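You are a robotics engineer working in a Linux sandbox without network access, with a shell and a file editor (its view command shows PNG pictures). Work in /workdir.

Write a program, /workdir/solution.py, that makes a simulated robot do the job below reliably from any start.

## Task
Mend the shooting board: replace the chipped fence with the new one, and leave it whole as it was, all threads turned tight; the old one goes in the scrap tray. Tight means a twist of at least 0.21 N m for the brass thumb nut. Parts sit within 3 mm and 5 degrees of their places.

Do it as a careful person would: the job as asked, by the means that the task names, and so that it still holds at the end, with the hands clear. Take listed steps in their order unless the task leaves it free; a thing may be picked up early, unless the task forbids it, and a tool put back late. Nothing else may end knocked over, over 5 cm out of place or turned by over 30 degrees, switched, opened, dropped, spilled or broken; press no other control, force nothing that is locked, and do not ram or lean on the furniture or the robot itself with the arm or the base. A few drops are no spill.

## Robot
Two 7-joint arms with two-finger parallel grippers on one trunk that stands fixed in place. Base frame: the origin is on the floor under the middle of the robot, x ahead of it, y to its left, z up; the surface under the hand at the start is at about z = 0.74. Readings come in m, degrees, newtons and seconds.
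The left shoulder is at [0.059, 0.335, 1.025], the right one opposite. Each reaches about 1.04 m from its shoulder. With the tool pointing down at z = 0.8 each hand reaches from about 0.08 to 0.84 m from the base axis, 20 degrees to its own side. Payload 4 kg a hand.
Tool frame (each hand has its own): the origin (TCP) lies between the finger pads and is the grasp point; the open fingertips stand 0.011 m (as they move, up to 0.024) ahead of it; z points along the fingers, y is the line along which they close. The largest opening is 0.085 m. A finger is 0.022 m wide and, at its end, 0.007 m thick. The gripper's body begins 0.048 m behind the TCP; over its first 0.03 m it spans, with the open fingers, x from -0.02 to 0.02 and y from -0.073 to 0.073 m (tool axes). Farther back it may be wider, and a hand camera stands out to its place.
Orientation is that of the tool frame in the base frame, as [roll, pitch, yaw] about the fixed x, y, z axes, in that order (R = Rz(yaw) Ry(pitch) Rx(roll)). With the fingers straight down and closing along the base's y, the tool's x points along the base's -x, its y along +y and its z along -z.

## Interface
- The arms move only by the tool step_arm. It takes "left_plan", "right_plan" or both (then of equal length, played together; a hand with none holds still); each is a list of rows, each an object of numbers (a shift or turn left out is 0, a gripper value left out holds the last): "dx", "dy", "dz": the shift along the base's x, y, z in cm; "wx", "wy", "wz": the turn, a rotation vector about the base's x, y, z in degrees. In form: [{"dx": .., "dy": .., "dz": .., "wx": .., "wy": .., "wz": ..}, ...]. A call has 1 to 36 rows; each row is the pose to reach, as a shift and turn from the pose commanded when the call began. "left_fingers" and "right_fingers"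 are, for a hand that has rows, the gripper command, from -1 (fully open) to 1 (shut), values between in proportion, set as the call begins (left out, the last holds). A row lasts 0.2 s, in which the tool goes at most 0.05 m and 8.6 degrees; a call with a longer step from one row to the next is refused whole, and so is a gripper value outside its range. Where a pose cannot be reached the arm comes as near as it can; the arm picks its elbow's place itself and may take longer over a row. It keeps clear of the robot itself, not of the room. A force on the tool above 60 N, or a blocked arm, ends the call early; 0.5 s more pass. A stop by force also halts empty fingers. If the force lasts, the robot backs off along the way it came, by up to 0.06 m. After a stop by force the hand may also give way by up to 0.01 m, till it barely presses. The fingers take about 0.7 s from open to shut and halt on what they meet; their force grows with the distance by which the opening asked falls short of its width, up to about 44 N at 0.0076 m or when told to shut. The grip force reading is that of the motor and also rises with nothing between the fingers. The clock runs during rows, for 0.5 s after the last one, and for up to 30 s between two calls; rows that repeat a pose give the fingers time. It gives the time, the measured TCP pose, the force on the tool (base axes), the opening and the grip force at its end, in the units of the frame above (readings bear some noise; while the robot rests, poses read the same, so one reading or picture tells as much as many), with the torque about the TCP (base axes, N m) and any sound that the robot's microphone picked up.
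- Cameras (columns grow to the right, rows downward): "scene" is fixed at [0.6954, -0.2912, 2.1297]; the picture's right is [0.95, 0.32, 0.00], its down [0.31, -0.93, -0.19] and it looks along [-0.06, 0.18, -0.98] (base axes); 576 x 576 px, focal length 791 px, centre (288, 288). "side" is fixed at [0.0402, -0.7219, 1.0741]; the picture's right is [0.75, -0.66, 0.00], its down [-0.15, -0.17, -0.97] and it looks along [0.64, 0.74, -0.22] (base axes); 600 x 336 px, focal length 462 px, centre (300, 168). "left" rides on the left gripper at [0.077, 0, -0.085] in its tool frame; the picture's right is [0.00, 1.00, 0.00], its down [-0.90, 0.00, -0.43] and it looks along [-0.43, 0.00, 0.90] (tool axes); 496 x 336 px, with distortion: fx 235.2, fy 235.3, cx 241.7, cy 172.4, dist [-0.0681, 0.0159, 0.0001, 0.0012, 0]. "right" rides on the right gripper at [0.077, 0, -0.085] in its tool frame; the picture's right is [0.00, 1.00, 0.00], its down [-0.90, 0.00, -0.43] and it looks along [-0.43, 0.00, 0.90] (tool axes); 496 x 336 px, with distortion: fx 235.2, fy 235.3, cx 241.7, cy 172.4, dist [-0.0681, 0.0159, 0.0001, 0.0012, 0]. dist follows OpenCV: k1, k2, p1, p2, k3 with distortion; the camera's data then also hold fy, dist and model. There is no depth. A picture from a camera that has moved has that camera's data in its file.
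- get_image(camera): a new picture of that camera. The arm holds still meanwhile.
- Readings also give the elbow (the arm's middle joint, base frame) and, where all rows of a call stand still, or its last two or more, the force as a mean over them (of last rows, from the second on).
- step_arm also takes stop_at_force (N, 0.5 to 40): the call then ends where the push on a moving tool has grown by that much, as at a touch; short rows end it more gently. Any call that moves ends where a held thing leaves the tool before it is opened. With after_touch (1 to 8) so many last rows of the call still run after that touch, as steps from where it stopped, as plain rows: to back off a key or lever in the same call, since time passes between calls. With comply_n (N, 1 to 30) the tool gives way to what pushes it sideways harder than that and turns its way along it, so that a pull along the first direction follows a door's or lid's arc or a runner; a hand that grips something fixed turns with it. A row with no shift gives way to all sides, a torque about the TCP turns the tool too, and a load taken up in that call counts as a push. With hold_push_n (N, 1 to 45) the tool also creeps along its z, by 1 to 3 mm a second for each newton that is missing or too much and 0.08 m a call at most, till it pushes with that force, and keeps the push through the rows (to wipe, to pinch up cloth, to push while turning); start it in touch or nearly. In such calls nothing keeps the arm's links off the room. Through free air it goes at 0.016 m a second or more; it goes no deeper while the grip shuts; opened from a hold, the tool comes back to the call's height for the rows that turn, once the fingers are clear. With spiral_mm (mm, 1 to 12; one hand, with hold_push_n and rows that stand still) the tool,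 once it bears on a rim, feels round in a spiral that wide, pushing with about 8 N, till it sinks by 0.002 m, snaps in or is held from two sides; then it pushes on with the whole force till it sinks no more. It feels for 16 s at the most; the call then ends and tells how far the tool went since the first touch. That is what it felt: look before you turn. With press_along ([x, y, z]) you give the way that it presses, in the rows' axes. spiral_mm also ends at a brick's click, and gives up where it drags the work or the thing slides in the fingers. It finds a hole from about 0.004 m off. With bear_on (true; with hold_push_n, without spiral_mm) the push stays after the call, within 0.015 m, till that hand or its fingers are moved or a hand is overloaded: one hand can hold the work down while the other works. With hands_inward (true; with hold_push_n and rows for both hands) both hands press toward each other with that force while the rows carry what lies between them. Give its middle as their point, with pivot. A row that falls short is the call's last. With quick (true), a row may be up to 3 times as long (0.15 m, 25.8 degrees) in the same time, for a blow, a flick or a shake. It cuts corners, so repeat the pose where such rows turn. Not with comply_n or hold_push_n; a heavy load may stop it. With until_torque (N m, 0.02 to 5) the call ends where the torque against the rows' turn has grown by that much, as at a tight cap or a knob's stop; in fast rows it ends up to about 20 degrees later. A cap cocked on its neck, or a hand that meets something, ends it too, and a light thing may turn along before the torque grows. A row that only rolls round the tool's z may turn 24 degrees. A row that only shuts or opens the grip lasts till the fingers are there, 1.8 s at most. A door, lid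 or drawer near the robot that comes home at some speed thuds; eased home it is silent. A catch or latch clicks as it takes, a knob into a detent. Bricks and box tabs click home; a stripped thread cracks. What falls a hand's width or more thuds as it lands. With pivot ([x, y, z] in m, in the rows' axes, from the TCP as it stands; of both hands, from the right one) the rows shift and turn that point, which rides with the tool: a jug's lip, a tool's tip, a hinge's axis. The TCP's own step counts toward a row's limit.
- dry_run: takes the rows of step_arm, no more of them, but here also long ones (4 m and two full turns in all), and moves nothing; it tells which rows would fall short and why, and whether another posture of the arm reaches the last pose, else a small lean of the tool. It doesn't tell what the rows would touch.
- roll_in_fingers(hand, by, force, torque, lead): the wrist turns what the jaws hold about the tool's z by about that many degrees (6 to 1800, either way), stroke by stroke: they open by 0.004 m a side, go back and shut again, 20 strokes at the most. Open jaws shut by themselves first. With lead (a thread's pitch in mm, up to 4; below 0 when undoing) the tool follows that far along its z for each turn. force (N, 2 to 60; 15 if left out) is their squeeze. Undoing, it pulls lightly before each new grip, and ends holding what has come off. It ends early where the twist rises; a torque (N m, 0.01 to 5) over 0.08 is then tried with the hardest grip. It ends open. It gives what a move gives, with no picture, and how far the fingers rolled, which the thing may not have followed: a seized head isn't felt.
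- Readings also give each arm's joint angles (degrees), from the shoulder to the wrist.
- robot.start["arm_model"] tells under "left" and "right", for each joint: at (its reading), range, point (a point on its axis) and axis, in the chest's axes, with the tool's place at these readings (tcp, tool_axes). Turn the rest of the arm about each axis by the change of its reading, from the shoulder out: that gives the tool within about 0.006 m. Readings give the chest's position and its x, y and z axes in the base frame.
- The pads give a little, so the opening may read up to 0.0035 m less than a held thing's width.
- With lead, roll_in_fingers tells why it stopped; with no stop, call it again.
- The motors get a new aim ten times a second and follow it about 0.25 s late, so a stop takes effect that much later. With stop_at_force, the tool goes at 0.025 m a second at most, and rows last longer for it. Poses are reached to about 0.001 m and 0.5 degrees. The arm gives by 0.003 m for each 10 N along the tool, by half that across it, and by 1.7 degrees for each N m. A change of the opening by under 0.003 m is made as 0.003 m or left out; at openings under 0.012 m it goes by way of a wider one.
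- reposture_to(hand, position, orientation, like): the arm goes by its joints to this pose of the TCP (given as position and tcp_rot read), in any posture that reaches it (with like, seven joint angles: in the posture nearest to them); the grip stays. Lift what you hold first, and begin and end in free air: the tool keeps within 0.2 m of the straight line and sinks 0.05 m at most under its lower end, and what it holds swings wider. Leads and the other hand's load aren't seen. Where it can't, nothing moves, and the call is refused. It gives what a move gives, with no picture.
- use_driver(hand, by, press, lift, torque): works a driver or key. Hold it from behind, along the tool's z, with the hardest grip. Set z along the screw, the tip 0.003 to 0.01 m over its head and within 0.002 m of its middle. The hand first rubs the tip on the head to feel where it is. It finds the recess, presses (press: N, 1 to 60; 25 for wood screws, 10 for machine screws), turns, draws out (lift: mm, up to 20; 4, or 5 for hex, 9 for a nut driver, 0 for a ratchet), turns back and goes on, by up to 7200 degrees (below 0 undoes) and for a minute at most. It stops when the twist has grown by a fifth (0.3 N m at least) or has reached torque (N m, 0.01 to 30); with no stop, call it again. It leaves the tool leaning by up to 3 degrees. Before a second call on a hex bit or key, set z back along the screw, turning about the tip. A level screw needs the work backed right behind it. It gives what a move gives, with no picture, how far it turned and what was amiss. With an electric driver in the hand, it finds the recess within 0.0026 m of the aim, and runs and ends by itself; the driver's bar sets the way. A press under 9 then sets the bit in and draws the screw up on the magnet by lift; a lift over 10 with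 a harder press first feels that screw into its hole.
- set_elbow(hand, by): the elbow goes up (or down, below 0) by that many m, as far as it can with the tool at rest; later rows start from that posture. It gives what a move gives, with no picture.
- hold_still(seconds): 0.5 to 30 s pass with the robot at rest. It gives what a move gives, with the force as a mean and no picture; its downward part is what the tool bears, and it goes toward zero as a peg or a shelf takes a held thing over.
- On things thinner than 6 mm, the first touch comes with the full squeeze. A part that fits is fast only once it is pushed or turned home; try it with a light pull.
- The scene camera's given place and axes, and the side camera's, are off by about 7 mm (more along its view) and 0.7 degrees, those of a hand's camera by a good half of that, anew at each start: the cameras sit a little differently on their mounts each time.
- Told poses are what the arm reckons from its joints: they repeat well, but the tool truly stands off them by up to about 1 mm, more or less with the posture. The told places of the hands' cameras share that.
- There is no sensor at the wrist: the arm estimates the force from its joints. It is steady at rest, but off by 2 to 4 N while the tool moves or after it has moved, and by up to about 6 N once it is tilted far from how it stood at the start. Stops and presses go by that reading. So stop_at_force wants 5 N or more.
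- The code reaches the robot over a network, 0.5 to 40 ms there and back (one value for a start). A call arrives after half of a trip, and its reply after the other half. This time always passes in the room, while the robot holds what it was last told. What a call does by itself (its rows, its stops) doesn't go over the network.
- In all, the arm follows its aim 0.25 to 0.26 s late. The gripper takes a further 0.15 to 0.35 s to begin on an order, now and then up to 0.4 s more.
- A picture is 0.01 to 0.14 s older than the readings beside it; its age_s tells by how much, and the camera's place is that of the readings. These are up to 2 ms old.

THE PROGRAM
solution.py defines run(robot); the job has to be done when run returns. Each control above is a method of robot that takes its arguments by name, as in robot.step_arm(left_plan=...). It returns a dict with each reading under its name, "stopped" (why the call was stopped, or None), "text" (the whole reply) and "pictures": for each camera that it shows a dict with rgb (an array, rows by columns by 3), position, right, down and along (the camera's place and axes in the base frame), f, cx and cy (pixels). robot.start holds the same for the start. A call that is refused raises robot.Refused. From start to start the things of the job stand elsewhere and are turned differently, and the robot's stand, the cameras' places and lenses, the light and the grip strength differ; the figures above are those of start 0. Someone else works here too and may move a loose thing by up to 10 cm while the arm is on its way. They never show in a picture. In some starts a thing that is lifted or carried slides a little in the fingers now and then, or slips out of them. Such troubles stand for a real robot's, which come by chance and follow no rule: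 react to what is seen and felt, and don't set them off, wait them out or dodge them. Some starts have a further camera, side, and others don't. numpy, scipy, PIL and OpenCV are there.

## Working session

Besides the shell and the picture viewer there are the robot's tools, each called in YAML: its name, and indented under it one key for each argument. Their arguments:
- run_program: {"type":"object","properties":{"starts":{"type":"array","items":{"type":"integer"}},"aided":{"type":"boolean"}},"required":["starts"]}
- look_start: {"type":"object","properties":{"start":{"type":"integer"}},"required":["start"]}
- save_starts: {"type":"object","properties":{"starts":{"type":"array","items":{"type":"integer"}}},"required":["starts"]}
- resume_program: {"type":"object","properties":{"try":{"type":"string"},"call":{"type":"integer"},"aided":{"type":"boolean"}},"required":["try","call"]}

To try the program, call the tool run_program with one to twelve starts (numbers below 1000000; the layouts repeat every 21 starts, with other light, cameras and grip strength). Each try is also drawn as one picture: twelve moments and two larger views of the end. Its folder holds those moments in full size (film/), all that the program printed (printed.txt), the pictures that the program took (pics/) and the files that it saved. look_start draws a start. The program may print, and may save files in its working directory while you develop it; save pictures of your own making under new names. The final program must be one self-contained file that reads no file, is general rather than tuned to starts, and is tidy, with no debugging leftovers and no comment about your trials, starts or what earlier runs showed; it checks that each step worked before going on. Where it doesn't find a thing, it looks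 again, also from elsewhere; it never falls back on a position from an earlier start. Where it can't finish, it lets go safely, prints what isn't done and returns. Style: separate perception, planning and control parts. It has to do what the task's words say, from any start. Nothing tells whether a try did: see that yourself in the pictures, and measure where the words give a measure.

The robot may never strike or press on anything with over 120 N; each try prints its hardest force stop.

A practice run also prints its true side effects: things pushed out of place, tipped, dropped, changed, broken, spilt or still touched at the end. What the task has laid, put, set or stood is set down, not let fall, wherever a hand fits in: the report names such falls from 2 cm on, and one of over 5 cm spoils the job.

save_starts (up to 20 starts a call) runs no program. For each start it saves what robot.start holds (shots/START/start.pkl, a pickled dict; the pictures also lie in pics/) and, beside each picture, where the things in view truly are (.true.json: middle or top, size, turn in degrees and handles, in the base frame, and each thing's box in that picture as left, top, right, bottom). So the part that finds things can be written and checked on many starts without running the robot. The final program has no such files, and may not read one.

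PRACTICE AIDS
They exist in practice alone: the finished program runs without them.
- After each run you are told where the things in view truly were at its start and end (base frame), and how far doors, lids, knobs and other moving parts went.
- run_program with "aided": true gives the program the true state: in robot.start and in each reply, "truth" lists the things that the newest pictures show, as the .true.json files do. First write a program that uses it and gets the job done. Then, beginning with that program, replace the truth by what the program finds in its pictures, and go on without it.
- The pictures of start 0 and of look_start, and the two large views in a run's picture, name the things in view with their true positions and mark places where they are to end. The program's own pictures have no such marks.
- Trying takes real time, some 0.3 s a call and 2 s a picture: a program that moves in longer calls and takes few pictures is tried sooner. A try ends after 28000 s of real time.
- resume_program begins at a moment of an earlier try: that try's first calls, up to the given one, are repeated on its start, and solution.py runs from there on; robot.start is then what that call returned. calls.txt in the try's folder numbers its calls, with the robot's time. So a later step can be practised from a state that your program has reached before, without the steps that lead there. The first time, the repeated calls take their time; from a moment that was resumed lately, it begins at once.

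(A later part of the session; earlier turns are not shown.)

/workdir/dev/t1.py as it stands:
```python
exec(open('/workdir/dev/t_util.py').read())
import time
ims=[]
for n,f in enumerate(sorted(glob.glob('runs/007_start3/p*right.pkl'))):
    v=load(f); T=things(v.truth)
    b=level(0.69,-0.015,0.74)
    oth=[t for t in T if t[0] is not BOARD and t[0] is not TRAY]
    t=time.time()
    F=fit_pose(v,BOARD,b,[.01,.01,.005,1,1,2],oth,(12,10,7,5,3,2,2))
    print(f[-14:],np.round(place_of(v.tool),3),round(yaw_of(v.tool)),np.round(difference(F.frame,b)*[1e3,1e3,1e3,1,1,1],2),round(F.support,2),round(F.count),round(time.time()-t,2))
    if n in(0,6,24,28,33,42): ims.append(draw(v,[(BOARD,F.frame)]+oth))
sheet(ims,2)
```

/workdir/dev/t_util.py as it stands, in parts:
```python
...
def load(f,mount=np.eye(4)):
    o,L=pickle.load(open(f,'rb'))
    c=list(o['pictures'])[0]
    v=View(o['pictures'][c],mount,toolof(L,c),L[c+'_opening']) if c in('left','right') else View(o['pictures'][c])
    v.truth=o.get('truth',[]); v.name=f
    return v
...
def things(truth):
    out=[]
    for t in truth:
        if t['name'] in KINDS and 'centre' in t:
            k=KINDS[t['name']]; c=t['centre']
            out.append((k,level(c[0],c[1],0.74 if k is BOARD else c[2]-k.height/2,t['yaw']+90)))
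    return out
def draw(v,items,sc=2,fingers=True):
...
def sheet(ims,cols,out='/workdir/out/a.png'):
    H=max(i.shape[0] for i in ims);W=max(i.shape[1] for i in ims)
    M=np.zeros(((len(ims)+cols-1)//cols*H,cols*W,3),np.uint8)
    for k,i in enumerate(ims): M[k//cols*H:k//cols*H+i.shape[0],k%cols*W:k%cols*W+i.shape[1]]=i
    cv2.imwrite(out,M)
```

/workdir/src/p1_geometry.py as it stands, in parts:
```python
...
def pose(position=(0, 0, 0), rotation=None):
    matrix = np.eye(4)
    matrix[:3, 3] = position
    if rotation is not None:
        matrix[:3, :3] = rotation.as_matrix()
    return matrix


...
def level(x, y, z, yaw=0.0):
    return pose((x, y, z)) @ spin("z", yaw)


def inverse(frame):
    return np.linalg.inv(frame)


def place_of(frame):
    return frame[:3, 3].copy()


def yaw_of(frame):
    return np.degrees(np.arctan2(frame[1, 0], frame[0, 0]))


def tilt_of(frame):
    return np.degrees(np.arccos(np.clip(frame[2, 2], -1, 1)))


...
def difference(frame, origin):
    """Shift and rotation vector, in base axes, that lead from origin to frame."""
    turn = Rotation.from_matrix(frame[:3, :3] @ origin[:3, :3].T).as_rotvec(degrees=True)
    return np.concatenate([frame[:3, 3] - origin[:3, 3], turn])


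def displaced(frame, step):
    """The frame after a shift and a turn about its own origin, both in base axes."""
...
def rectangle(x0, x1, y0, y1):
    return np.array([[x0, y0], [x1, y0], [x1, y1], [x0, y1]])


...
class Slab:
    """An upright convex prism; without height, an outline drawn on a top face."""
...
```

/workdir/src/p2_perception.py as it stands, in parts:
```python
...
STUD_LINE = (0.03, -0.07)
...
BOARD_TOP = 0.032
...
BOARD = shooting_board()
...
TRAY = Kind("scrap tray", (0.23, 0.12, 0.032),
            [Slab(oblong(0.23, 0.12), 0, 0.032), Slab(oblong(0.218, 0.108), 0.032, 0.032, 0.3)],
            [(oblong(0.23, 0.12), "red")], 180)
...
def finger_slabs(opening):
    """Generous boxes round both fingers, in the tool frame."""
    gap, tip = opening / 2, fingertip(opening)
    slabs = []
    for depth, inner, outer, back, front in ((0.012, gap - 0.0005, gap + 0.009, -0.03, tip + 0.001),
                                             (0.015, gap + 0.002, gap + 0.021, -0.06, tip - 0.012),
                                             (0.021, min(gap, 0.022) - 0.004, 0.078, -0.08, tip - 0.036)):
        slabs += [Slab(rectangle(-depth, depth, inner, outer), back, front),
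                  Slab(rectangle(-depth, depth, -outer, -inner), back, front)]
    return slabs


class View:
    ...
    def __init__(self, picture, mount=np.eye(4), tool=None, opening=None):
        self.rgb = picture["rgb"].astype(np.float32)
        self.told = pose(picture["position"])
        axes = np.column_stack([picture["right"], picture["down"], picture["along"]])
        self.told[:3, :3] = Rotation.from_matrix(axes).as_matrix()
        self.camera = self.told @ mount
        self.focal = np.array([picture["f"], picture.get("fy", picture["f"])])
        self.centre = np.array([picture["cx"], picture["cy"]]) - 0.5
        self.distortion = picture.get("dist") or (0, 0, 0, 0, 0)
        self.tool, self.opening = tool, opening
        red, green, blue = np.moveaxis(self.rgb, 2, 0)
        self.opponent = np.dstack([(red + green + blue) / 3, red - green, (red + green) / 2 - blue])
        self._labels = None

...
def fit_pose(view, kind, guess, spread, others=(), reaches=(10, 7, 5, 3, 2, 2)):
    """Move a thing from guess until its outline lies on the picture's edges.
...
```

View /workdir/out/a.png

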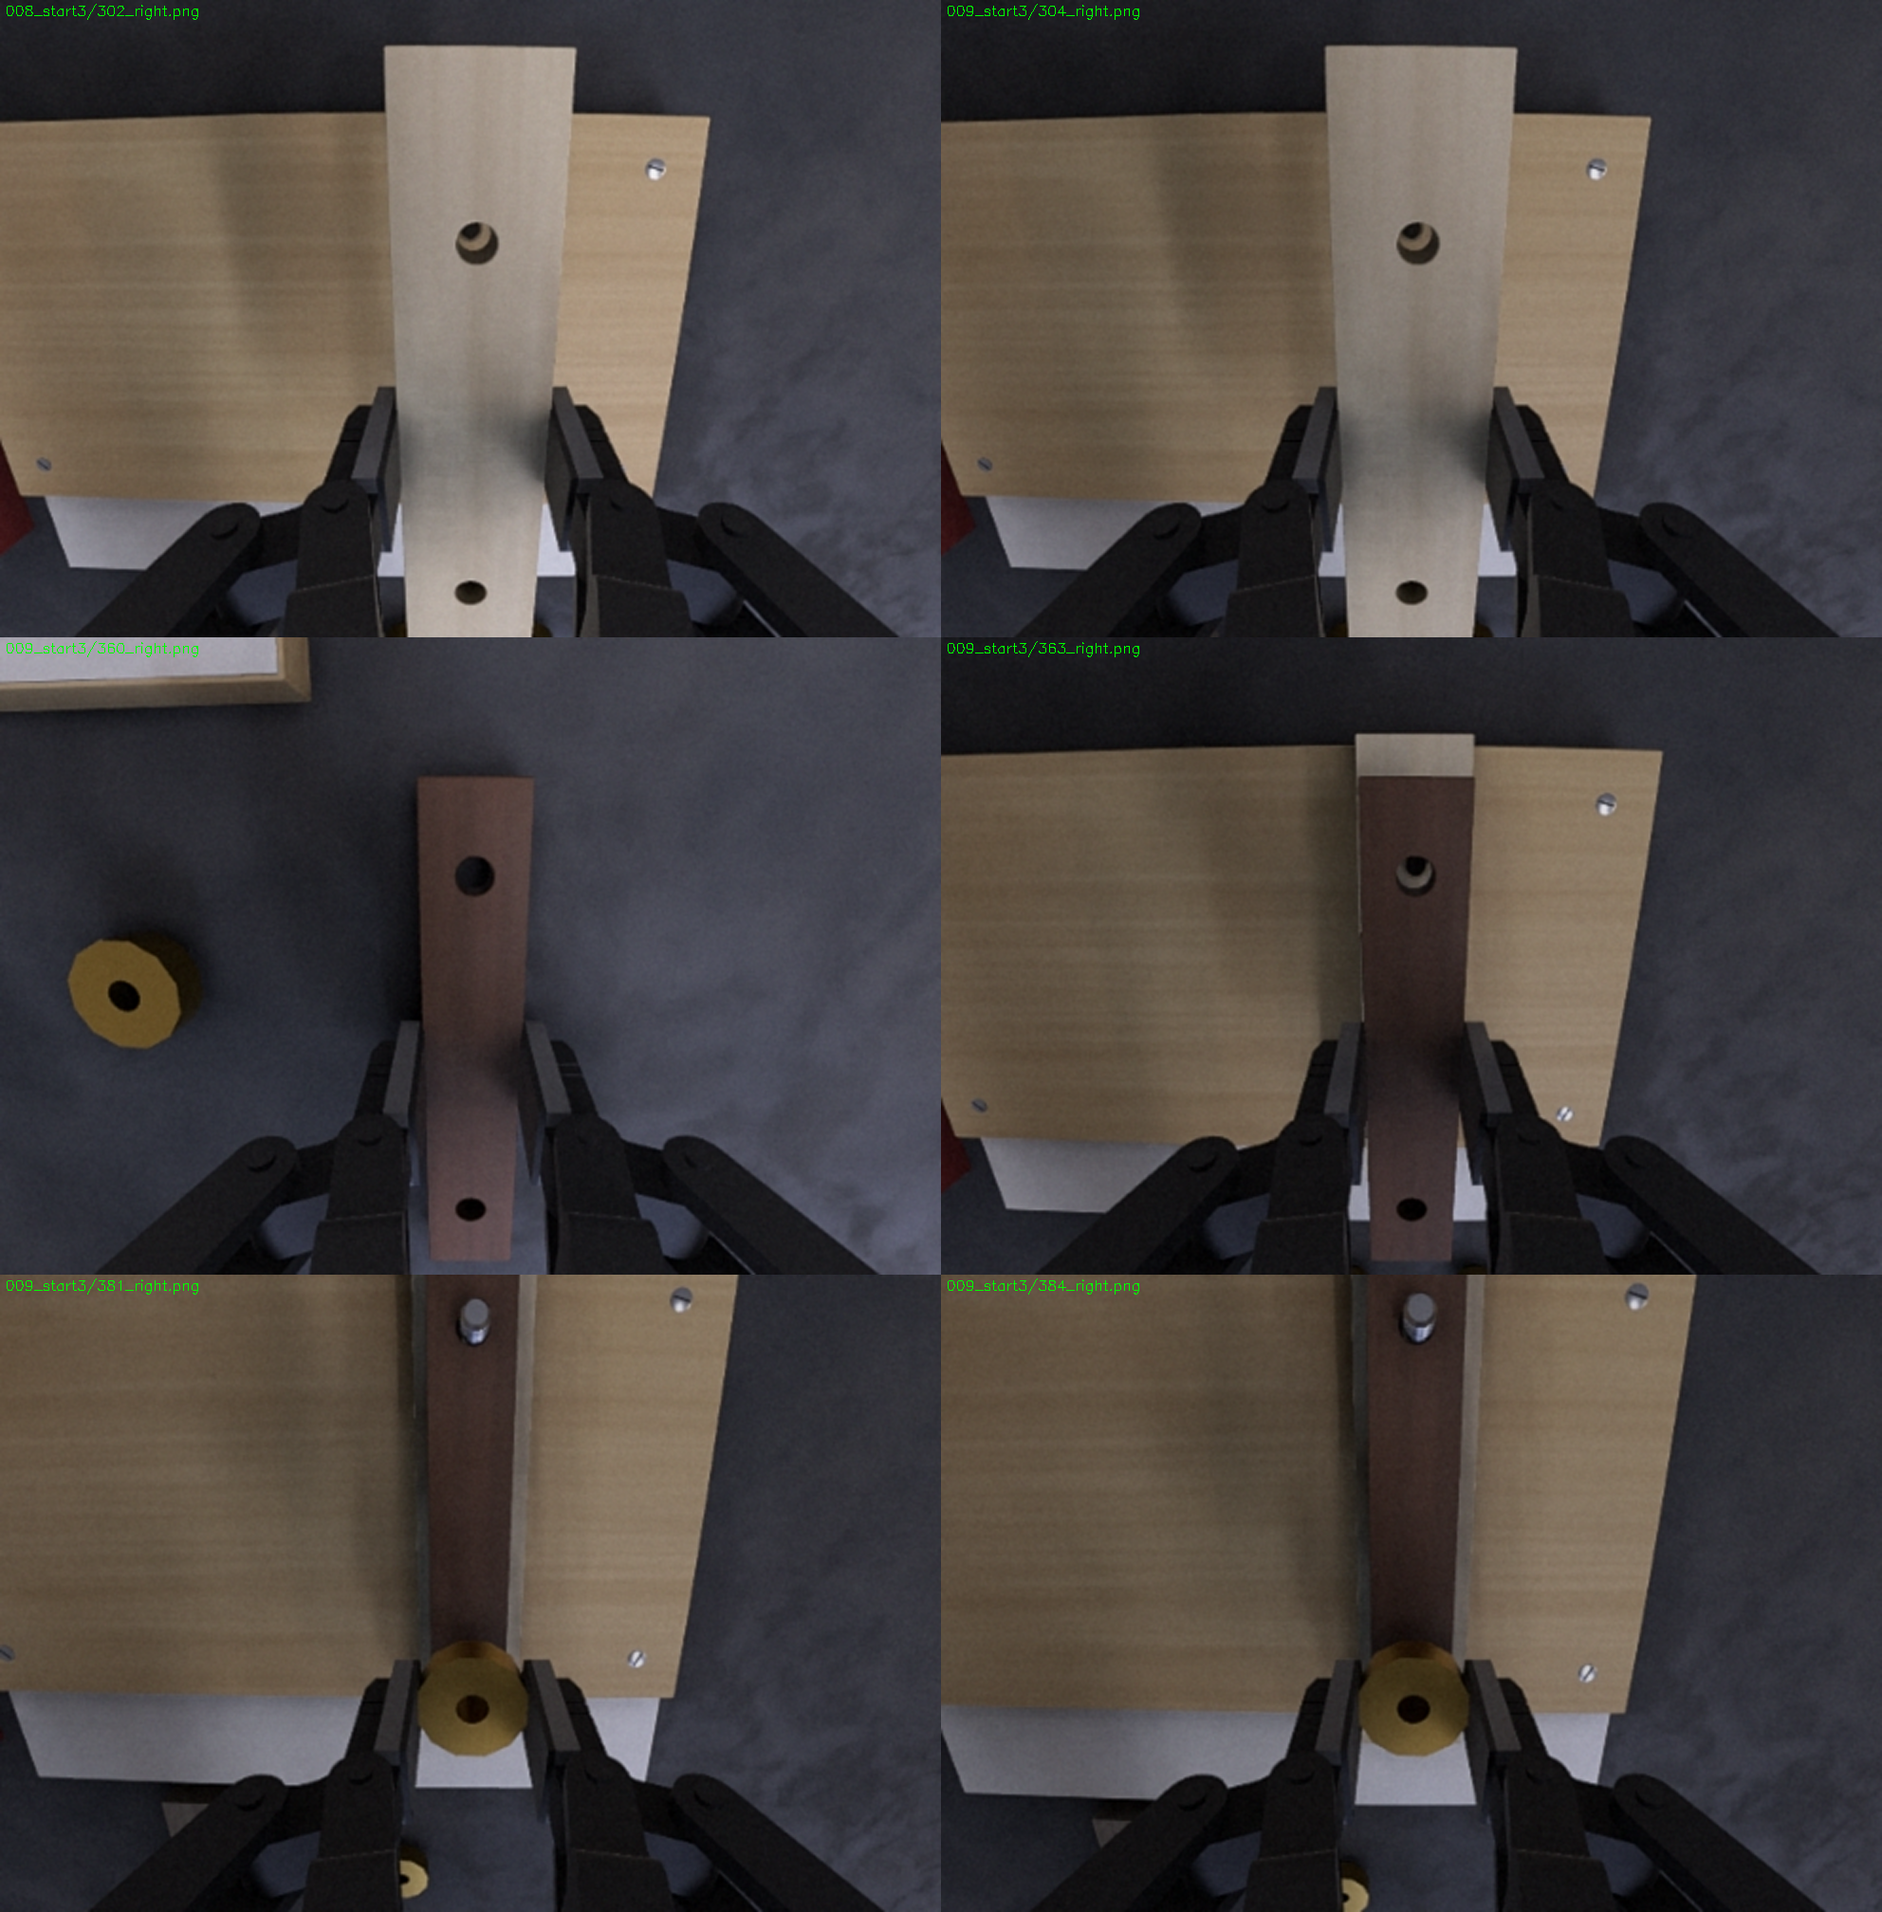

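```bash
cd /workdir && sed -i 's/picture.get("dist") or (0, 0, 0, 0, 0)/picture.get("dist", (0, 0, 0, 0, 0))/' src/p2_perception.py && python3 dev/t1.py
```

```text
p001_right.pkl [ 0.495 -0.05   0.775] 0 [ 2.21 -0.01  0.12  0.01  0.02 -0.25] 1.0 8 0.02
p002_right.pkl [ 0.496 -0.049  0.769] 0 [ 2.22 -0.01  0.14  0.02  0.03 -0.27] 0.97 8 0.02
p003_right.pkl [ 0.495 -0.05   0.815] 0 [ 1.98 -0.01  0.29  0.01  0.21 -0.28] 0.8 9 0.02
p004_right.pkl [ 0.496 -0.05   0.885] 0 [ 0.88 -5.27  2.4  -0.05 -0.01 -0.35] 0.96 101 0.03
p005_right.pkl [ 0.67  -0.086  0.885] 0 [ 2.77 -4.68  2.89 -0.09 -0.02 -0.18] 0.95 121 0.03
p006_right.pkl [ 0.67  -0.085  0.885] -98 [-1.02 -1.23  3.08  0.26 -0.14 -0.23] 0.98 134 0.03
p007_right.pkl [ 0.669 -0.086  0.837] -98 [-1.3  -1.58  3.74  0.06  0.47 -0.32] 0.99 94 0.02
p008_right.pkl [ 0.67  -0.085  0.837] 143 [ 0.86  3.09  4.88 -0.26 -0.26 -0.23] 0.85 74 0.03
p009_right.pkl [ 0.67  -0.086  0.838] 142 [ 0.98  3.47  4.83 -0.25 -0.25 -0.25] 0.85 73 0.02
p010_right.pkl [ 0.67  -0.085  0.839] 142 [ 1.02  3.16  4.72 -0.27 -0.28 -0.25] 0.85 73 0.03
p011_right.pkl [ 0.67  -0.085  0.839] 142 [ 0.81  3.16  4.51 -0.26 -0.3  -0.23] 0.84 73 0.03
p012_right.pkl [ 0.67  -0.085  0.84 ] 142 [ 0.88  3.11  4.65 -0.28 -0.27 -0.24] 0.82 72 0.03
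p013_right.pkl [ 0.67  -0.085  0.842] 142 [ 0.86  3.02  4.74 -0.28 -0.28 -0.26] 0.84 74 0.02
p014_right.pkl [ 0.67  -0.085  0.842] 142 [ 1.01  3.08  4.93 -0.27 -0.27 -0.21] 0.84 74 0.02
p015_right.pkl [ 0.67  -0.085  0.843] 143 [ 0.83  3.05  4.79 -0.26 -0.27 -0.21] 0.84 74 0.02
p016_right.pkl [ 0.67  -0.086  0.844] 142 [ 1.14  2.94  4.64 -0.28 -0.28 -0.25] 0.85 75 0.02
p017_right.pkl [ 0.67  -0.086  0.844] 142 [ 0.9   2.94  4.85 -0.27 -0.26 -0.2 ] 0.84 75 0.02
p018_right.pkl [ 0.67  -0.085  0.864] 142 [ 1.22  2.75  4.97 -0.24 -0.32 -0.19] 0.86 90 0.03
p019_right.pkl [ 0.5   -0.131  0.845] 0 [ 2.23 -6.82  0.52 -0.05  0.04 -0.19] 1.0 7 0.02
p020_right.pkl [ 0.5   -0.13   0.767] 0 [ 2.22 -0.01 -0.04 -0.    0.   -0.18] 0.85 4 0.02
p021_right.pkl [ 0.5   -0.13   0.816] 0 [ 2.02 -0.01 -0.02 -0.    0.   -0.18] 0.85 5 0.02
p022_right.pkl [ 0.499 -0.13   0.885] 0 [ 2.4  -6.63  0.42 -0.03  0.03 -0.2 ] 1.0 8 0.02
p023_right.pkl [ 0.666 -0.086  0.895] 0 [ 1.59 -4.98  3.23  0.09  0.07 -0.19] 0.95 128 0.03
p024_right.pkl [ 0.717 -0.085  0.876] 0 [ 1.23 -4.97  2.96  0.18  0.12 -0.18] 0.96 118 0.03
p025_right.pkl [ 0.717 -0.085  0.823] 0 [ 1.72 -5.19  2.58 -0.03  0.19 -0.28] 0.96 79 0.03
p026_right.pkl [ 0.717 -0.085  0.824] 0 [ 1.82 -6.18  1.11 -0.07  0.18 -0.27] 0.98 78 0.02
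p027_right.pkl [ 0.717 -0.085  0.864] 0 [ 1.44 -5.02  2.62  0.16  0.21 -0.23] 0.98 96 0.02
p028_right.pkl [ 0.717 -0.045  0.863] 0 [ 1.13 -4.13  3.16  0.12  0.11 -0.16] 0.98 132 0.03
p029_right.pkl [ 0.477 -0.221  0.865] 0 [ 0.22 -4.34 -0.17  0.03 -0.01 -0.13] 0.92 3 0.02
p030_right.pkl [ 0.477 -0.22   0.768] 0 [-0.75 -2.59 -0.28  0.06 -0.03 -0.2 ] 0.67 2 0.02
p031_right.pkl [ 0.478 -0.22   0.826] 0 [ 0.41 -3.66 -0.21  0.06 -0.02 -0.25] 0.73 4 0.02
p032_right.pkl [ 0.478 -0.22   0.896] 0 [ 0.28 -4.51 -0.17  0.04 -0.01 -0.12] 0.86 1 0.02
p033_right.pkl [ 0.718 -0.086  0.875] 0 [ 1.49 -5.25  2.86  0.29  0.08 -0.21] 0.97 111 0.02
p034_right.pkl [ 0.718 -0.086  0.802] 0 [ 1.59 -5.05  2.84  0.04  0.15 -0.24] 0.95 70 0.02
p035_right.pkl [ 0.718 -0.086  0.803] 0 [ 2.15 -6.93  0.47  0.01  0.16 -0.25] 0.98 70 0.02
p036_right.pkl [ 0.718 -0.085  0.868] 0 [ 1.21 -5.08  2.84  0.11  0.09 -0.21] 0.97 90 0.02
p037_right.pkl [ 0.718 -0.045  0.868] 0 [ 1.14 -4.67  2.7   0.12  0.11 -0.2 ] 0.97 128 0.03
p038_right.pkl [0.468 0.059 0.866] 0 [ 1.93 -3.72 -0.16 -0.02  0.12 -0.22] 0.9 7 0.02
p039_right.pkl [0.468 0.06  0.771] 0 [-2.41  0.01 -0.22  0.02 -0.03 -0.25] 0.68 5 0.02
p040_right.pkl [0.468 0.059 0.826] 0 [ 2.35 -2.92 -0.38 -0.02 -0.09 -0.23] 1.0 9 0.02
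p041_right.pkl [0.468 0.06  0.896] 0 [ 2.08 -4.34 -0.21 -0.02  0.11 -0.2 ] 0.99 12 0.02
p042_right.pkl [ 0.717 -0.084  0.877] 0 [ 1.42 -4.96  2.8   0.22  0.13 -0.21] 0.97 138 0.03
p043_right.pkl [ 0.718 -0.085  0.846] 0 [ 1.35 -5.16  2.37  0.05  0.15 -0.21] 0.96 116 0.02
p044_right.pkl [ 0.637 -0.085  0.876] 0 [ 1.94 -4.73  2.99 -0.05  0.01 -0.15] 0.96 124 0.03
p045_right.pkl [ 0.743 -0.283  0.877] -22 [ 0.99  1.64 -2.25  1.07  0.31 -0.21] 0.94 55 0.02
```

View /workdir/out/a.png

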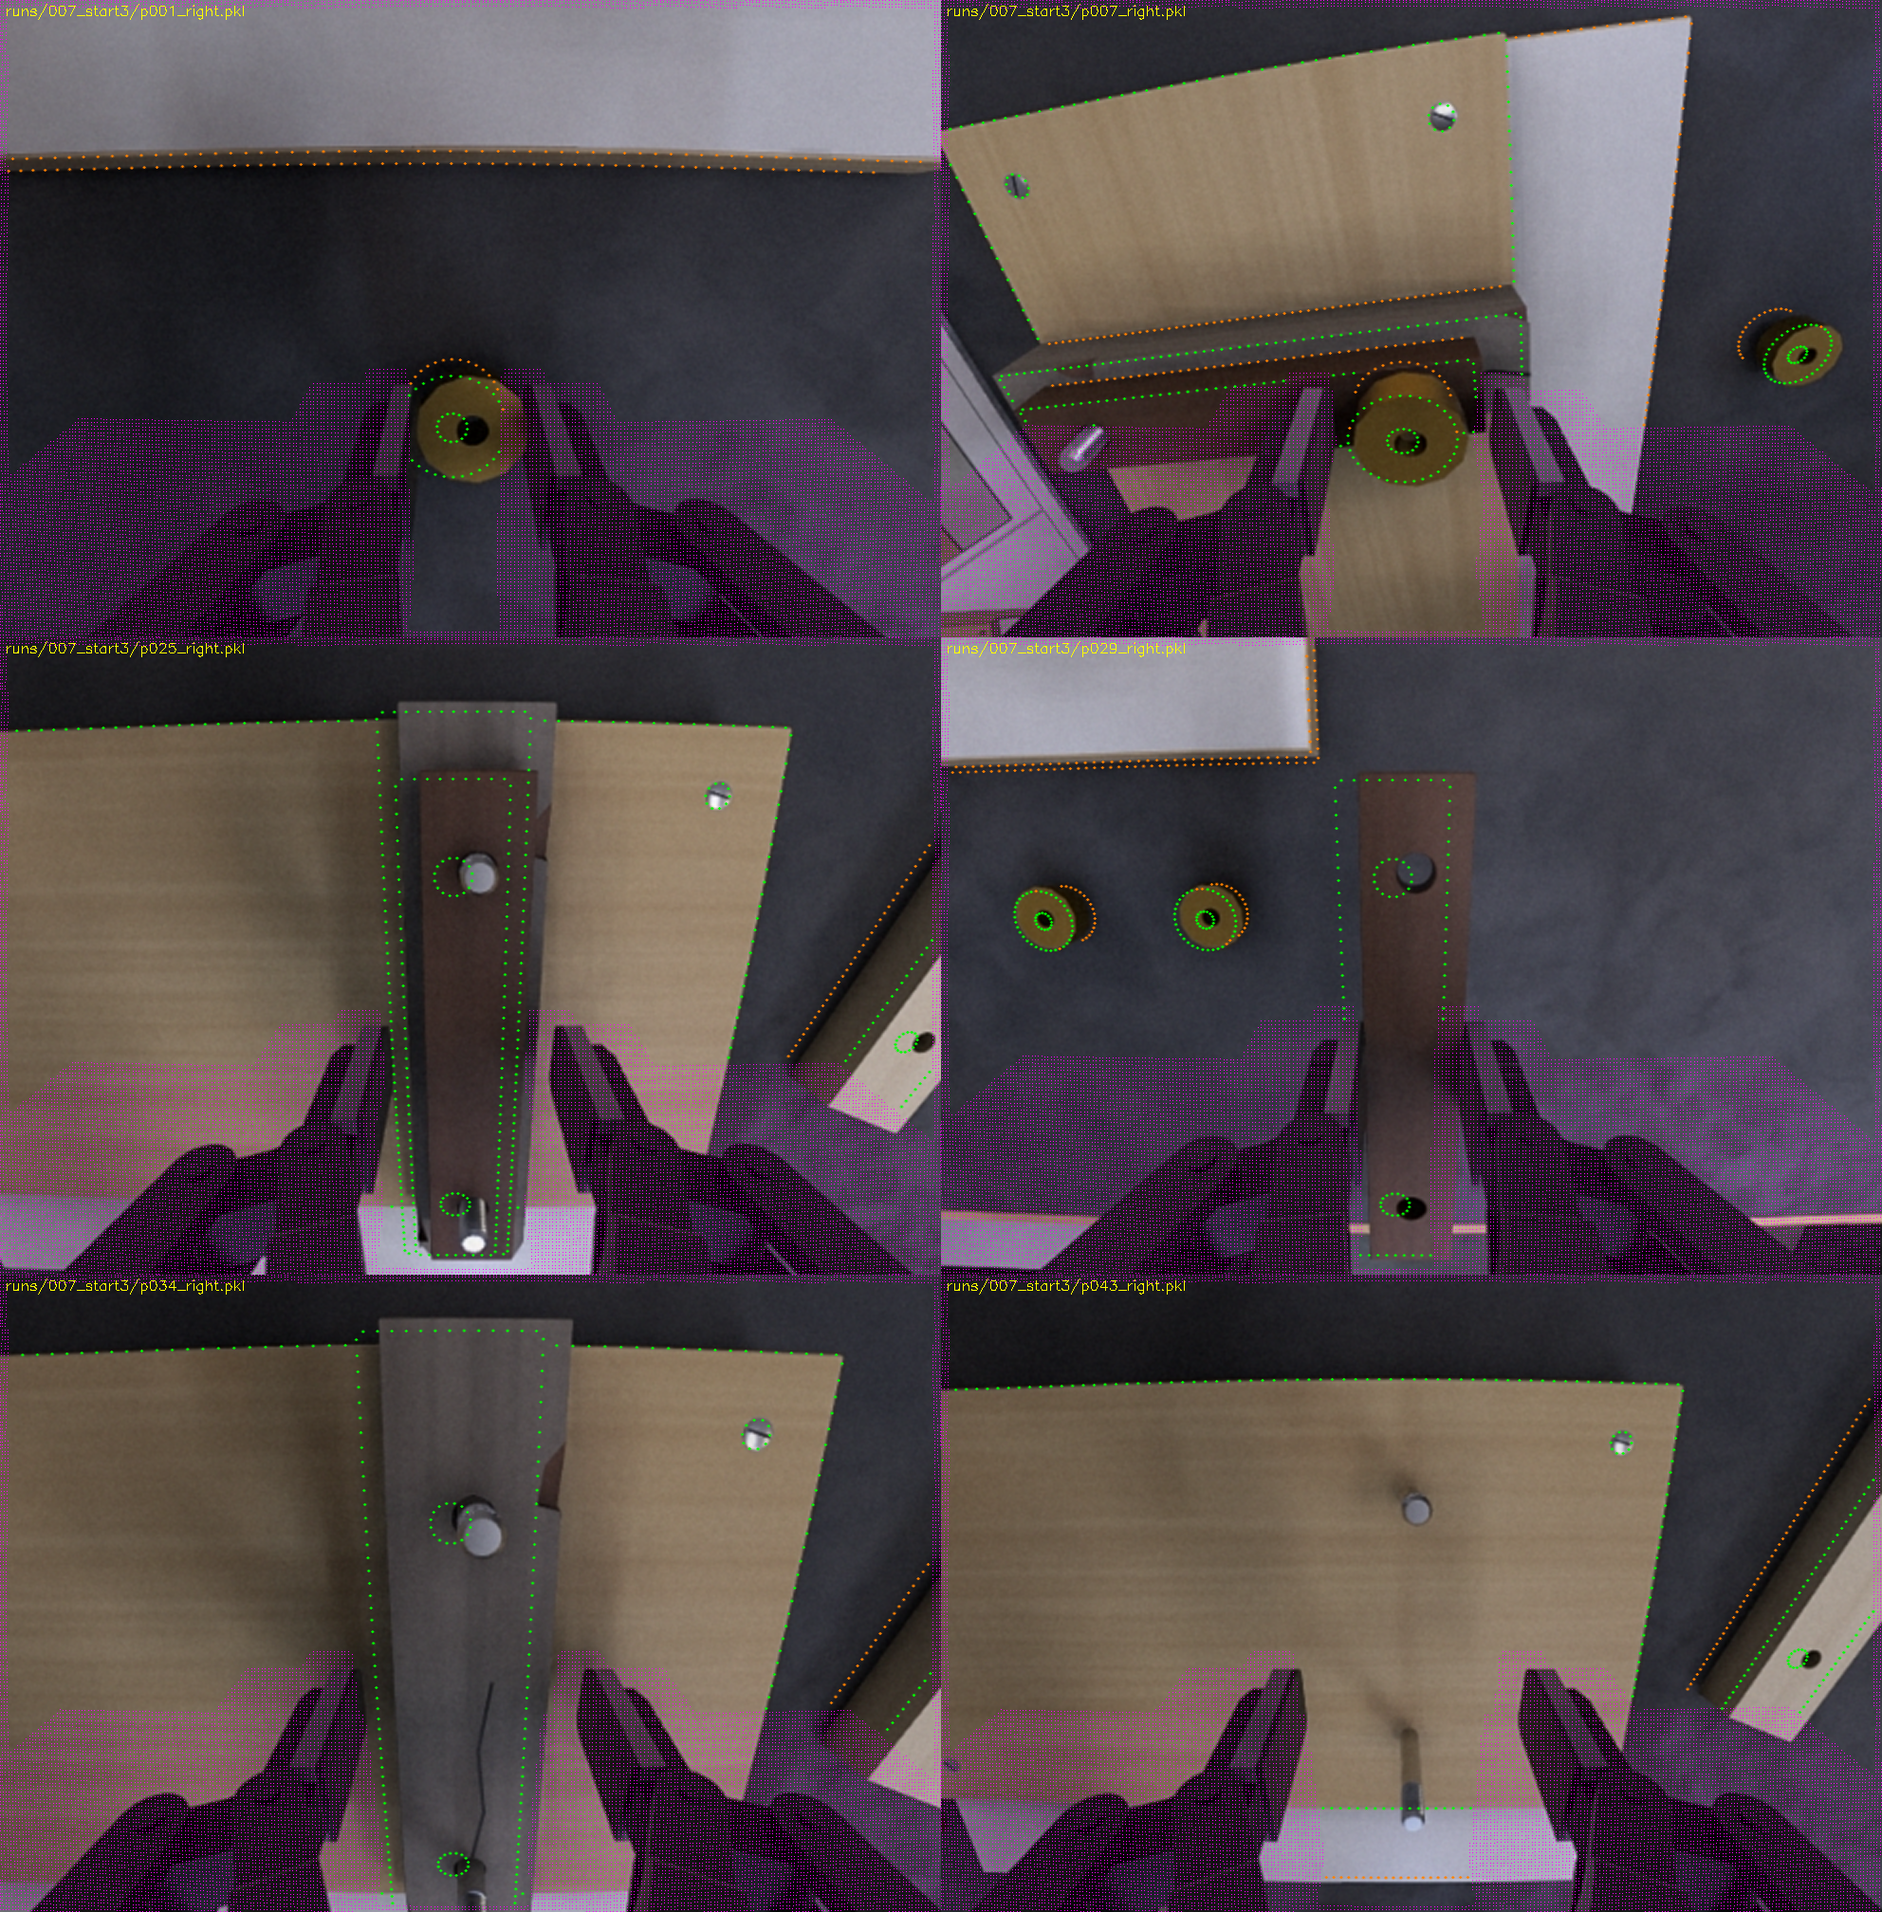

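```bash
cd /workdir && cat >> src/p2_perception.py <<'E'


def calibrate_mount(views, frames):
    """How a hand's camera really sits, from the board's fitted pose in views from several sides.

    Returns the correction to the camera's told pose, the board's pose and the largest misfit left.
    """
    sightings = [(view.told, inverse(view.camera) @ frame) for view, frame in zip(views, frames)]
    noise = np.repeat([0.0005, 0.15], 3)

    def unpack(values):
        return displaced(np.eye(4), values[:6]), level(values[6], values[7], TABLE_Z, values[8])

    def misfits(values):
        mount, board = unpack(values)
        middle = pose((*STUD_LINE, BOARD_TOP))
        errors = [difference(told @ mount @ seen @ middle, board @ middle) / noise for told, seen in sightings]
        return np.concatenate(errors + [values[:6] / np.repeat([0.005, 0.5], 3)])

    start = np.concatenate([np.zeros(6), place_of(frames[0])[:2], [yaw_of(frames[0])]])
    result = least_squares(misfits, start, x_scale=[0.001] * 3 + [0.1] * 3 + [0.001, 0.001, 0.1], loss="soft_l1",
                           f_scale=2)
    return *unpack(result.x), np.abs(result.fun[:-6]).max()
E
python3 - <<'E'
import re
s=open('/workdir/src/p2_perception.py').read()
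a=s.index("    for depth, inner, outer, back, front in"); b=s.index("        slabs += [Slab(rectangle(-depth")
s=s[:a]+"""    for depth, inner, outer, back, front in ((0.011, gap, gap + 0.008, tip - 0.038, tip),
                                             (0.008, gap + 0.004, gap + 0.019, -0.06, tip - 0.014),
                                             (0.019, gap / 2 + 0.005, gap + 0.013, -0.08, tip - 0.042),
                                             (0.014, gap, gap + 0.036, -0.06, tip - 0.047),
                                             (0.014, gap, 0.075, -0.09, tip - 0.058)):
"""+s[b:]
open('/workdir/src/p2_perception.py','w').write(s)
E
cat > dev/t2.py <<'E'
exec(open('/workdir/dev/t_util.py').read())
def calib(run,b,idx=None,verbose=True):
    fs=sorted(glob.glob(run+'/p*right.pkl')); mount=np.eye(4)
    if idx: fs=[fs[i] for i in idx]
    for it in range(2):
        V=[];Fr=[]
        for f in fs:
            v=load(f,mount); oth=[t for t in things(v.truth) if t[0] is not BOARD and t[0] is not TRAY]
            F=fit_pose(v,BOARD,b,[.01,.01,.005,1,1,2],oth,(12,10,7,5,3,2,2))
            if F.count>100 and F.support>0.8: V.append(v);Fr.append(F.frame)
            if it and verbose and F.count>40: print(f[-14:],np.round(place_of(v.tool),3),round(yaw_of(v.tool)),round(tilt_of(v.tool)),np.round(difference(F.frame@pose((.03,-.07,.08)),b@pose((.03,-.07,.08)))*[1e3,1e3,1e3,1,1,1],2),round(F.support,2),round(F.count))
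        mount,b,mis=calibrate_mount(V,Fr)
        print(len(V),np.round(difference(mount,np.eye(4))*[1e3,1e3,1e3,1,1,1],2),np.round(place_of(b),4),round(yaw_of(b),2),round(mis,1))
    return mount,b
if __name__=='__main__':
    m3,b=calib('runs/007_start3',level(0.69,-0.015,0.74)); np.save('out/m3.npy',m3)
    calib('runs/006_start3',level(0.69,-0.015,0.74))
    m0,b=calib('runs/004_start0',level(0.64,-0.015,0.74)); np.save('out/m0.npy',m0)
    ims=[]
    for f in ['007_start3/p007','007_start3/p025','007_start3/p029','007_start3/p043','009_start3/p001','009_start3/p016']:
        v=load(f'runs/{f}_right.pkl',m3); ims.append(draw(v,things(v.truth)))
    sheet(ims,2)
E
python3 dev/t2.py
```

```text
18 [-3.98  0.89  3.57  0.19  0.07 -0.1 ] [ 0.6901 -0.016   0.74  ] -0.11 5.3
p004_right.pkl [ 0.496 -0.05   0.885] 0 165 [-0.38 -0.22 -0.36 -0.08 -0.15 -0.13] 0.97 102
p005_right.pkl [ 0.67  -0.086  0.885] 0 180 [ 0.74  0.1  -0.08 -0.07 -0.15  0.02] 0.93 122
p006_right.pkl [ 0.67  -0.085  0.885] -98 180 [ 2.56  0.75 -0.26  0.06 -0.08  0.  ] 0.97 160
p007_right.pkl [ 0.669 -0.086  0.837] -98 180 [ 3.06  0.72  0.4  -0.05  0.53 -0.1 ] 0.99 98
p008_right.pkl [ 0.67  -0.085  0.837] 143 180 [-0.44  0.27  2.15 -0.14 -0.1  -0.01] 0.88 100
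p009_right.pkl [ 0.67  -0.086  0.838] 142 180 [-0.35  0.59  2.07 -0.11 -0.1  -0.02] 0.88 98
p010_right.pkl [ 0.67  -0.085  0.839] 142 180 [-0.32  0.36  2.08 -0.15 -0.1  -0.03] 0.88 99
p011_right.pkl [ 0.67  -0.085  0.839] 142 180 [-0.58  0.37  1.83 -0.14 -0.13 -0.01] 0.88 106
p012_right.pkl [ 0.67  -0.085  0.84 ] 142 180 [-0.48  0.34  1.95 -0.16 -0.12 -0.02] 0.86 98
p013_right.pkl [ 0.67  -0.085  0.842] 142 180 [-0.54  0.25  2.1  -0.15 -0.11 -0.04] 0.88 105
p014_right.pkl [ 0.67  -0.085  0.842] 142 180 [-0.31  0.35  2.27 -0.15 -0.12  0.01] 0.87 100
p015_right.pkl [ 0.67  -0.085  0.843] 143 180 [-0.47  0.28  2.12 -0.14 -0.11  0.01] 0.87 101
p016_right.pkl [ 0.67  -0.086  0.844] 142 180 [-0.26  0.1   1.94 -0.14 -0.13 -0.02] 0.88 102
p017_right.pkl [ 0.67  -0.086  0.844] 142 180 [-0.42  0.2   2.16 -0.15 -0.12  0.02] 0.87 101
p018_right.pkl [ 0.67  -0.085  0.864] 142 180 [-0.21  0.01  2.27 -0.12 -0.17  0.03] 0.88 117
p023_right.pkl [ 0.666 -0.086  0.895] 0 172 [ 0.17 -0.3  -0.07  0.06 -0.09  0.02] 0.94 132
p024_right.pkl [ 0.717 -0.085  0.876] 0 172 [-0.28 -0.28 -0.53  0.08 -0.15  0.02] 0.98 163
p025_right.pkl [ 0.717 -0.085  0.823] 0 172 [ 0.1  -0.68 -0.88  0.02 -0.02 -0.04] 0.99 90
p026_right.pkl [ 0.717 -0.085  0.824] 0 172 [-0.05 -0.97 -1.19  0.06 -0.06 -0.02] 0.98 86
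p027_right.pkl [ 0.717 -0.085  0.864] 0 172 [-0.   -0.07 -0.7  -0.04  0.02 -0.04] 0.99 137
p028_right.pkl [ 0.717 -0.045  0.863] 0 172 [-0.26  0.77 -0.18 -0.01 -0.08  0.05] 0.98 174
p033_right.pkl [ 0.718 -0.086  0.875] 0 172 [-0.11 -0.79 -0.81  0.21 -0.18 -0.01] 0.98 156
p034_right.pkl [ 0.718 -0.086  0.802] 0 172 [-0.05 -0.48 -0.77  0.   -0.03 -0.03] 0.98 80
p035_right.pkl [ 0.718 -0.086  0.803] 0 172 [ 0.07 -0.84 -1.13  0.01 -0.01 -0.02] 0.98 76
p036_right.pkl [ 0.718 -0.085  0.868] 0 172 [-0.25  0.01 -0.3  -0.14  0.01 -0.02] 0.98 123
p037_right.pkl [ 0.718 -0.045  0.868] 0 172 [-0.3   0.12 -0.7   0.01 -0.09  0.01] 0.98 168
p042_right.pkl [ 0.717 -0.084  0.877] 0 172 [-0.06 -0.44 -0.82  0.14 -0.1  -0.01] 0.97 183
p043_right.pkl [ 0.718 -0.085  0.846] 0 172 [-0.18 -0.61 -1.06  0.08 -0.07  0.02] 0.96 136
p044_right.pkl [ 0.637 -0.085  0.876] 0 172 [ 0.47 -0.33 -0.41  0.12 -0.04 -0.  ] 0.93 123
p045_right.pkl [ 0.743 -0.283  0.877] -22 172 [ 0.75  1.27 -1.46  0.78  0.17 -0.01] 0.94 58
21 [-4.08  1.05  3.84  0.25  0.09 -0.12] [ 0.69  -0.016  0.74 ] -0.08 5.4
4 [-4.01 -2.15  2.05  0.03 -0.15  0.2 ] [ 0.6937 -0.0156  0.74  ] -0.43 1.7
p001_right.pkl [ 0.64  -0.085  0.9  ] 0 180 [ 0.35  0.01  0.69 -0.1  -0.02  0.04] 0.93 119
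p002_right.pkl [ 0.767 -0.082  0.866] -36 165 [-0.   -0.28  0.29  0.48 -0.01 -0.01] 0.99 174
p003_right.pkl [ 0.767 -0.083  0.838] -36 165 [ 0.02 -0.22 -0.34  0.09  0.06  0.  ] 1.0 159
p004_right.pkl [ 0.769 -0.09   0.838] 74 165 [-2.39  1.13  0.36 -0.19  0.11  0.05] 0.97 64
p005_right.pkl [ 0.769 -0.09   0.838] 74 165 [-2.35  1.02  0.26 -0.17  0.12  0.05] 0.97 64
p006_right.pkl [ 0.769 -0.09   0.838] 74 165 [-2.2   1.3   0.48 -0.2   0.15  0.08] 0.97 66
p007_right.pkl [ 0.769 -0.09   0.839] 74 165 [-2.18  0.93  0.18 -0.15  0.16  0.05] 0.98 64
p008_right.pkl [ 0.769 -0.09   0.84 ] 74 165 [-2.51  1.1   0.43 -0.22  0.12  0.05] 0.97 65
p009_right.pkl [ 0.769 -0.09   0.84 ] 74 165 [-2.03  1.24  0.08 -0.22  0.13  0.07] 0.97 66
p010_right.pkl [ 0.769 -0.09   0.841] 74 165 [-2.05  0.86  0.22 -0.23  0.2   0.  ] 0.98 67
p011_right.pkl [ 0.769 -0.09   0.841] 74 165 [-2.27  0.95  0.18 -0.13  0.22 -0.01] 0.97 66
p012_right.pkl [ 0.769 -0.09   0.842] 74 165 [-2.46  1.14  0.26 -0.19  0.12  0.04] 0.97 66
p013_right.pkl [ 0.769 -0.09   0.842] 74 165 [-2.36  1.15  0.25 -0.2   0.12  0.03] 0.98 69
p014_right.pkl [ 0.769 -0.09   0.842] 74 165 [-2.12  0.8   0.31 -0.19  0.24  0.03] 0.98 68
p015_right.pkl [ 0.769 -0.09   0.843] 74 165 [-2.22  1.05  0.27 -0.18  0.11  0.07] 0.97 68
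p016_right.pkl [ 0.769 -0.09   0.844] 74 165 [-2.14  1.23  0.27 -0.2   0.14  0.02] 0.97 69
p017_right.pkl [ 0.769 -0.09   0.844] 74 165 [-2.18  1.04  0.04 -0.15  0.19  0.03] 0.98 70
p018_right.pkl [ 0.769 -0.09   0.844] 74 165 [-2.19  0.92  0.14 -0.22  0.22  0.09] 0.98 71
p019_right.pkl [ 0.769 -0.09   0.844] 75 165 [-2.23  1.24  0.05 -0.2   0.2   0.04] 0.97 70
p020_right.pkl [ 0.769 -0.09   0.845] 74 165 [-1.79  0.71 -0.19 -0.19  0.39  0.01] 0.98 71
p021_right.pkl [ 0.769 -0.09   0.845] 74 165 [-2.09  0.99  0.06 -0.19  0.16  0.01] 0.97 70
p022_right.pkl [ 0.769 -0.09   0.846] 75 165 [-1.77  0.58  0.08 -0.19  0.42  0.04] 0.98 71
p023_right.pkl [ 0.769 -0.089  0.846] 74 165 [-2.23  0.84  0.31 -0.17  0.2   0.03] 0.97 72
p024_right.pkl [ 0.769 -0.09   0.847] 74 165 [-2.08  0.99  0.22 -0.21  0.15  0.06] 0.97 70
p025_right.pkl [ 0.769 -0.09   0.847] 74 165 [-2.24  1.24  0.26 -0.19  0.13  0.06] 0.97 71
p026_right.pkl [ 0.769 -0.089  0.867] 74 165 [-2.4   0.63 -0.08 -0.1   0.18 -0.  ] 0.96 87
p027_right.pkl [ 0.616 -0.085  0.887] 0 165 [-0.11  0.48  1.07  0.07  0.07  0.05] 0.98 121
4 [-4.14 -1.2   2.79  0.06 -0.02  0.  ] [ 0.6925 -0.0156  0.74  ] -0.19 2.5Traceback (most recent call last):
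  File "/workdir/dev/t2.py", line 18, in <module>
    m0,b=calib('runs/004_start0',level(0.64,-0.015,0.74)); np.save('out/m0.npy',m0)
         ~~~~~^^^^^^^^^^^^^^^^^^^^^^^^^^^^^^^^^^^^^^^^^^^
  File "/workdir/dev/t2.py", line 8, in calib
    v=load(f,mount); oth=[t for t in things(v.truth) if t[0] is not BOARD and t[0] is not TRAY]
  File "<string>", line 6, in load
ValueError: too many values to unpack (expected 2)
```

```bash
cd /workdir && cat > dev/t3.py <<'E'
exec(open('/workdir/dev/t_util.py').read())
m3=np.load('out/m3.npy'); ims=[]
b=level(0.69,-0.016,0.74)
for f in ['007_start3/p006','007_start3/p008','007_start3/p018','007_start3/p043','009_start3/p001','009_start3/p016']:
    v=load(f'runs/{f}_right.pkl',m3); oth=[t for t in things(v.truth) if t[0] is not BOARD and t[0] is not TRAY]
    F=fit_pose(v,BOARD,b,[.01,.01,.005,1,1,2],oth,(12,10,7,5,3,2,2))
    ims.append(draw(v,[(BOARD,F.frame)]+oth))
sheet(ims,2)
E
python3 dev/t3.py
```

```text
(no output)
```

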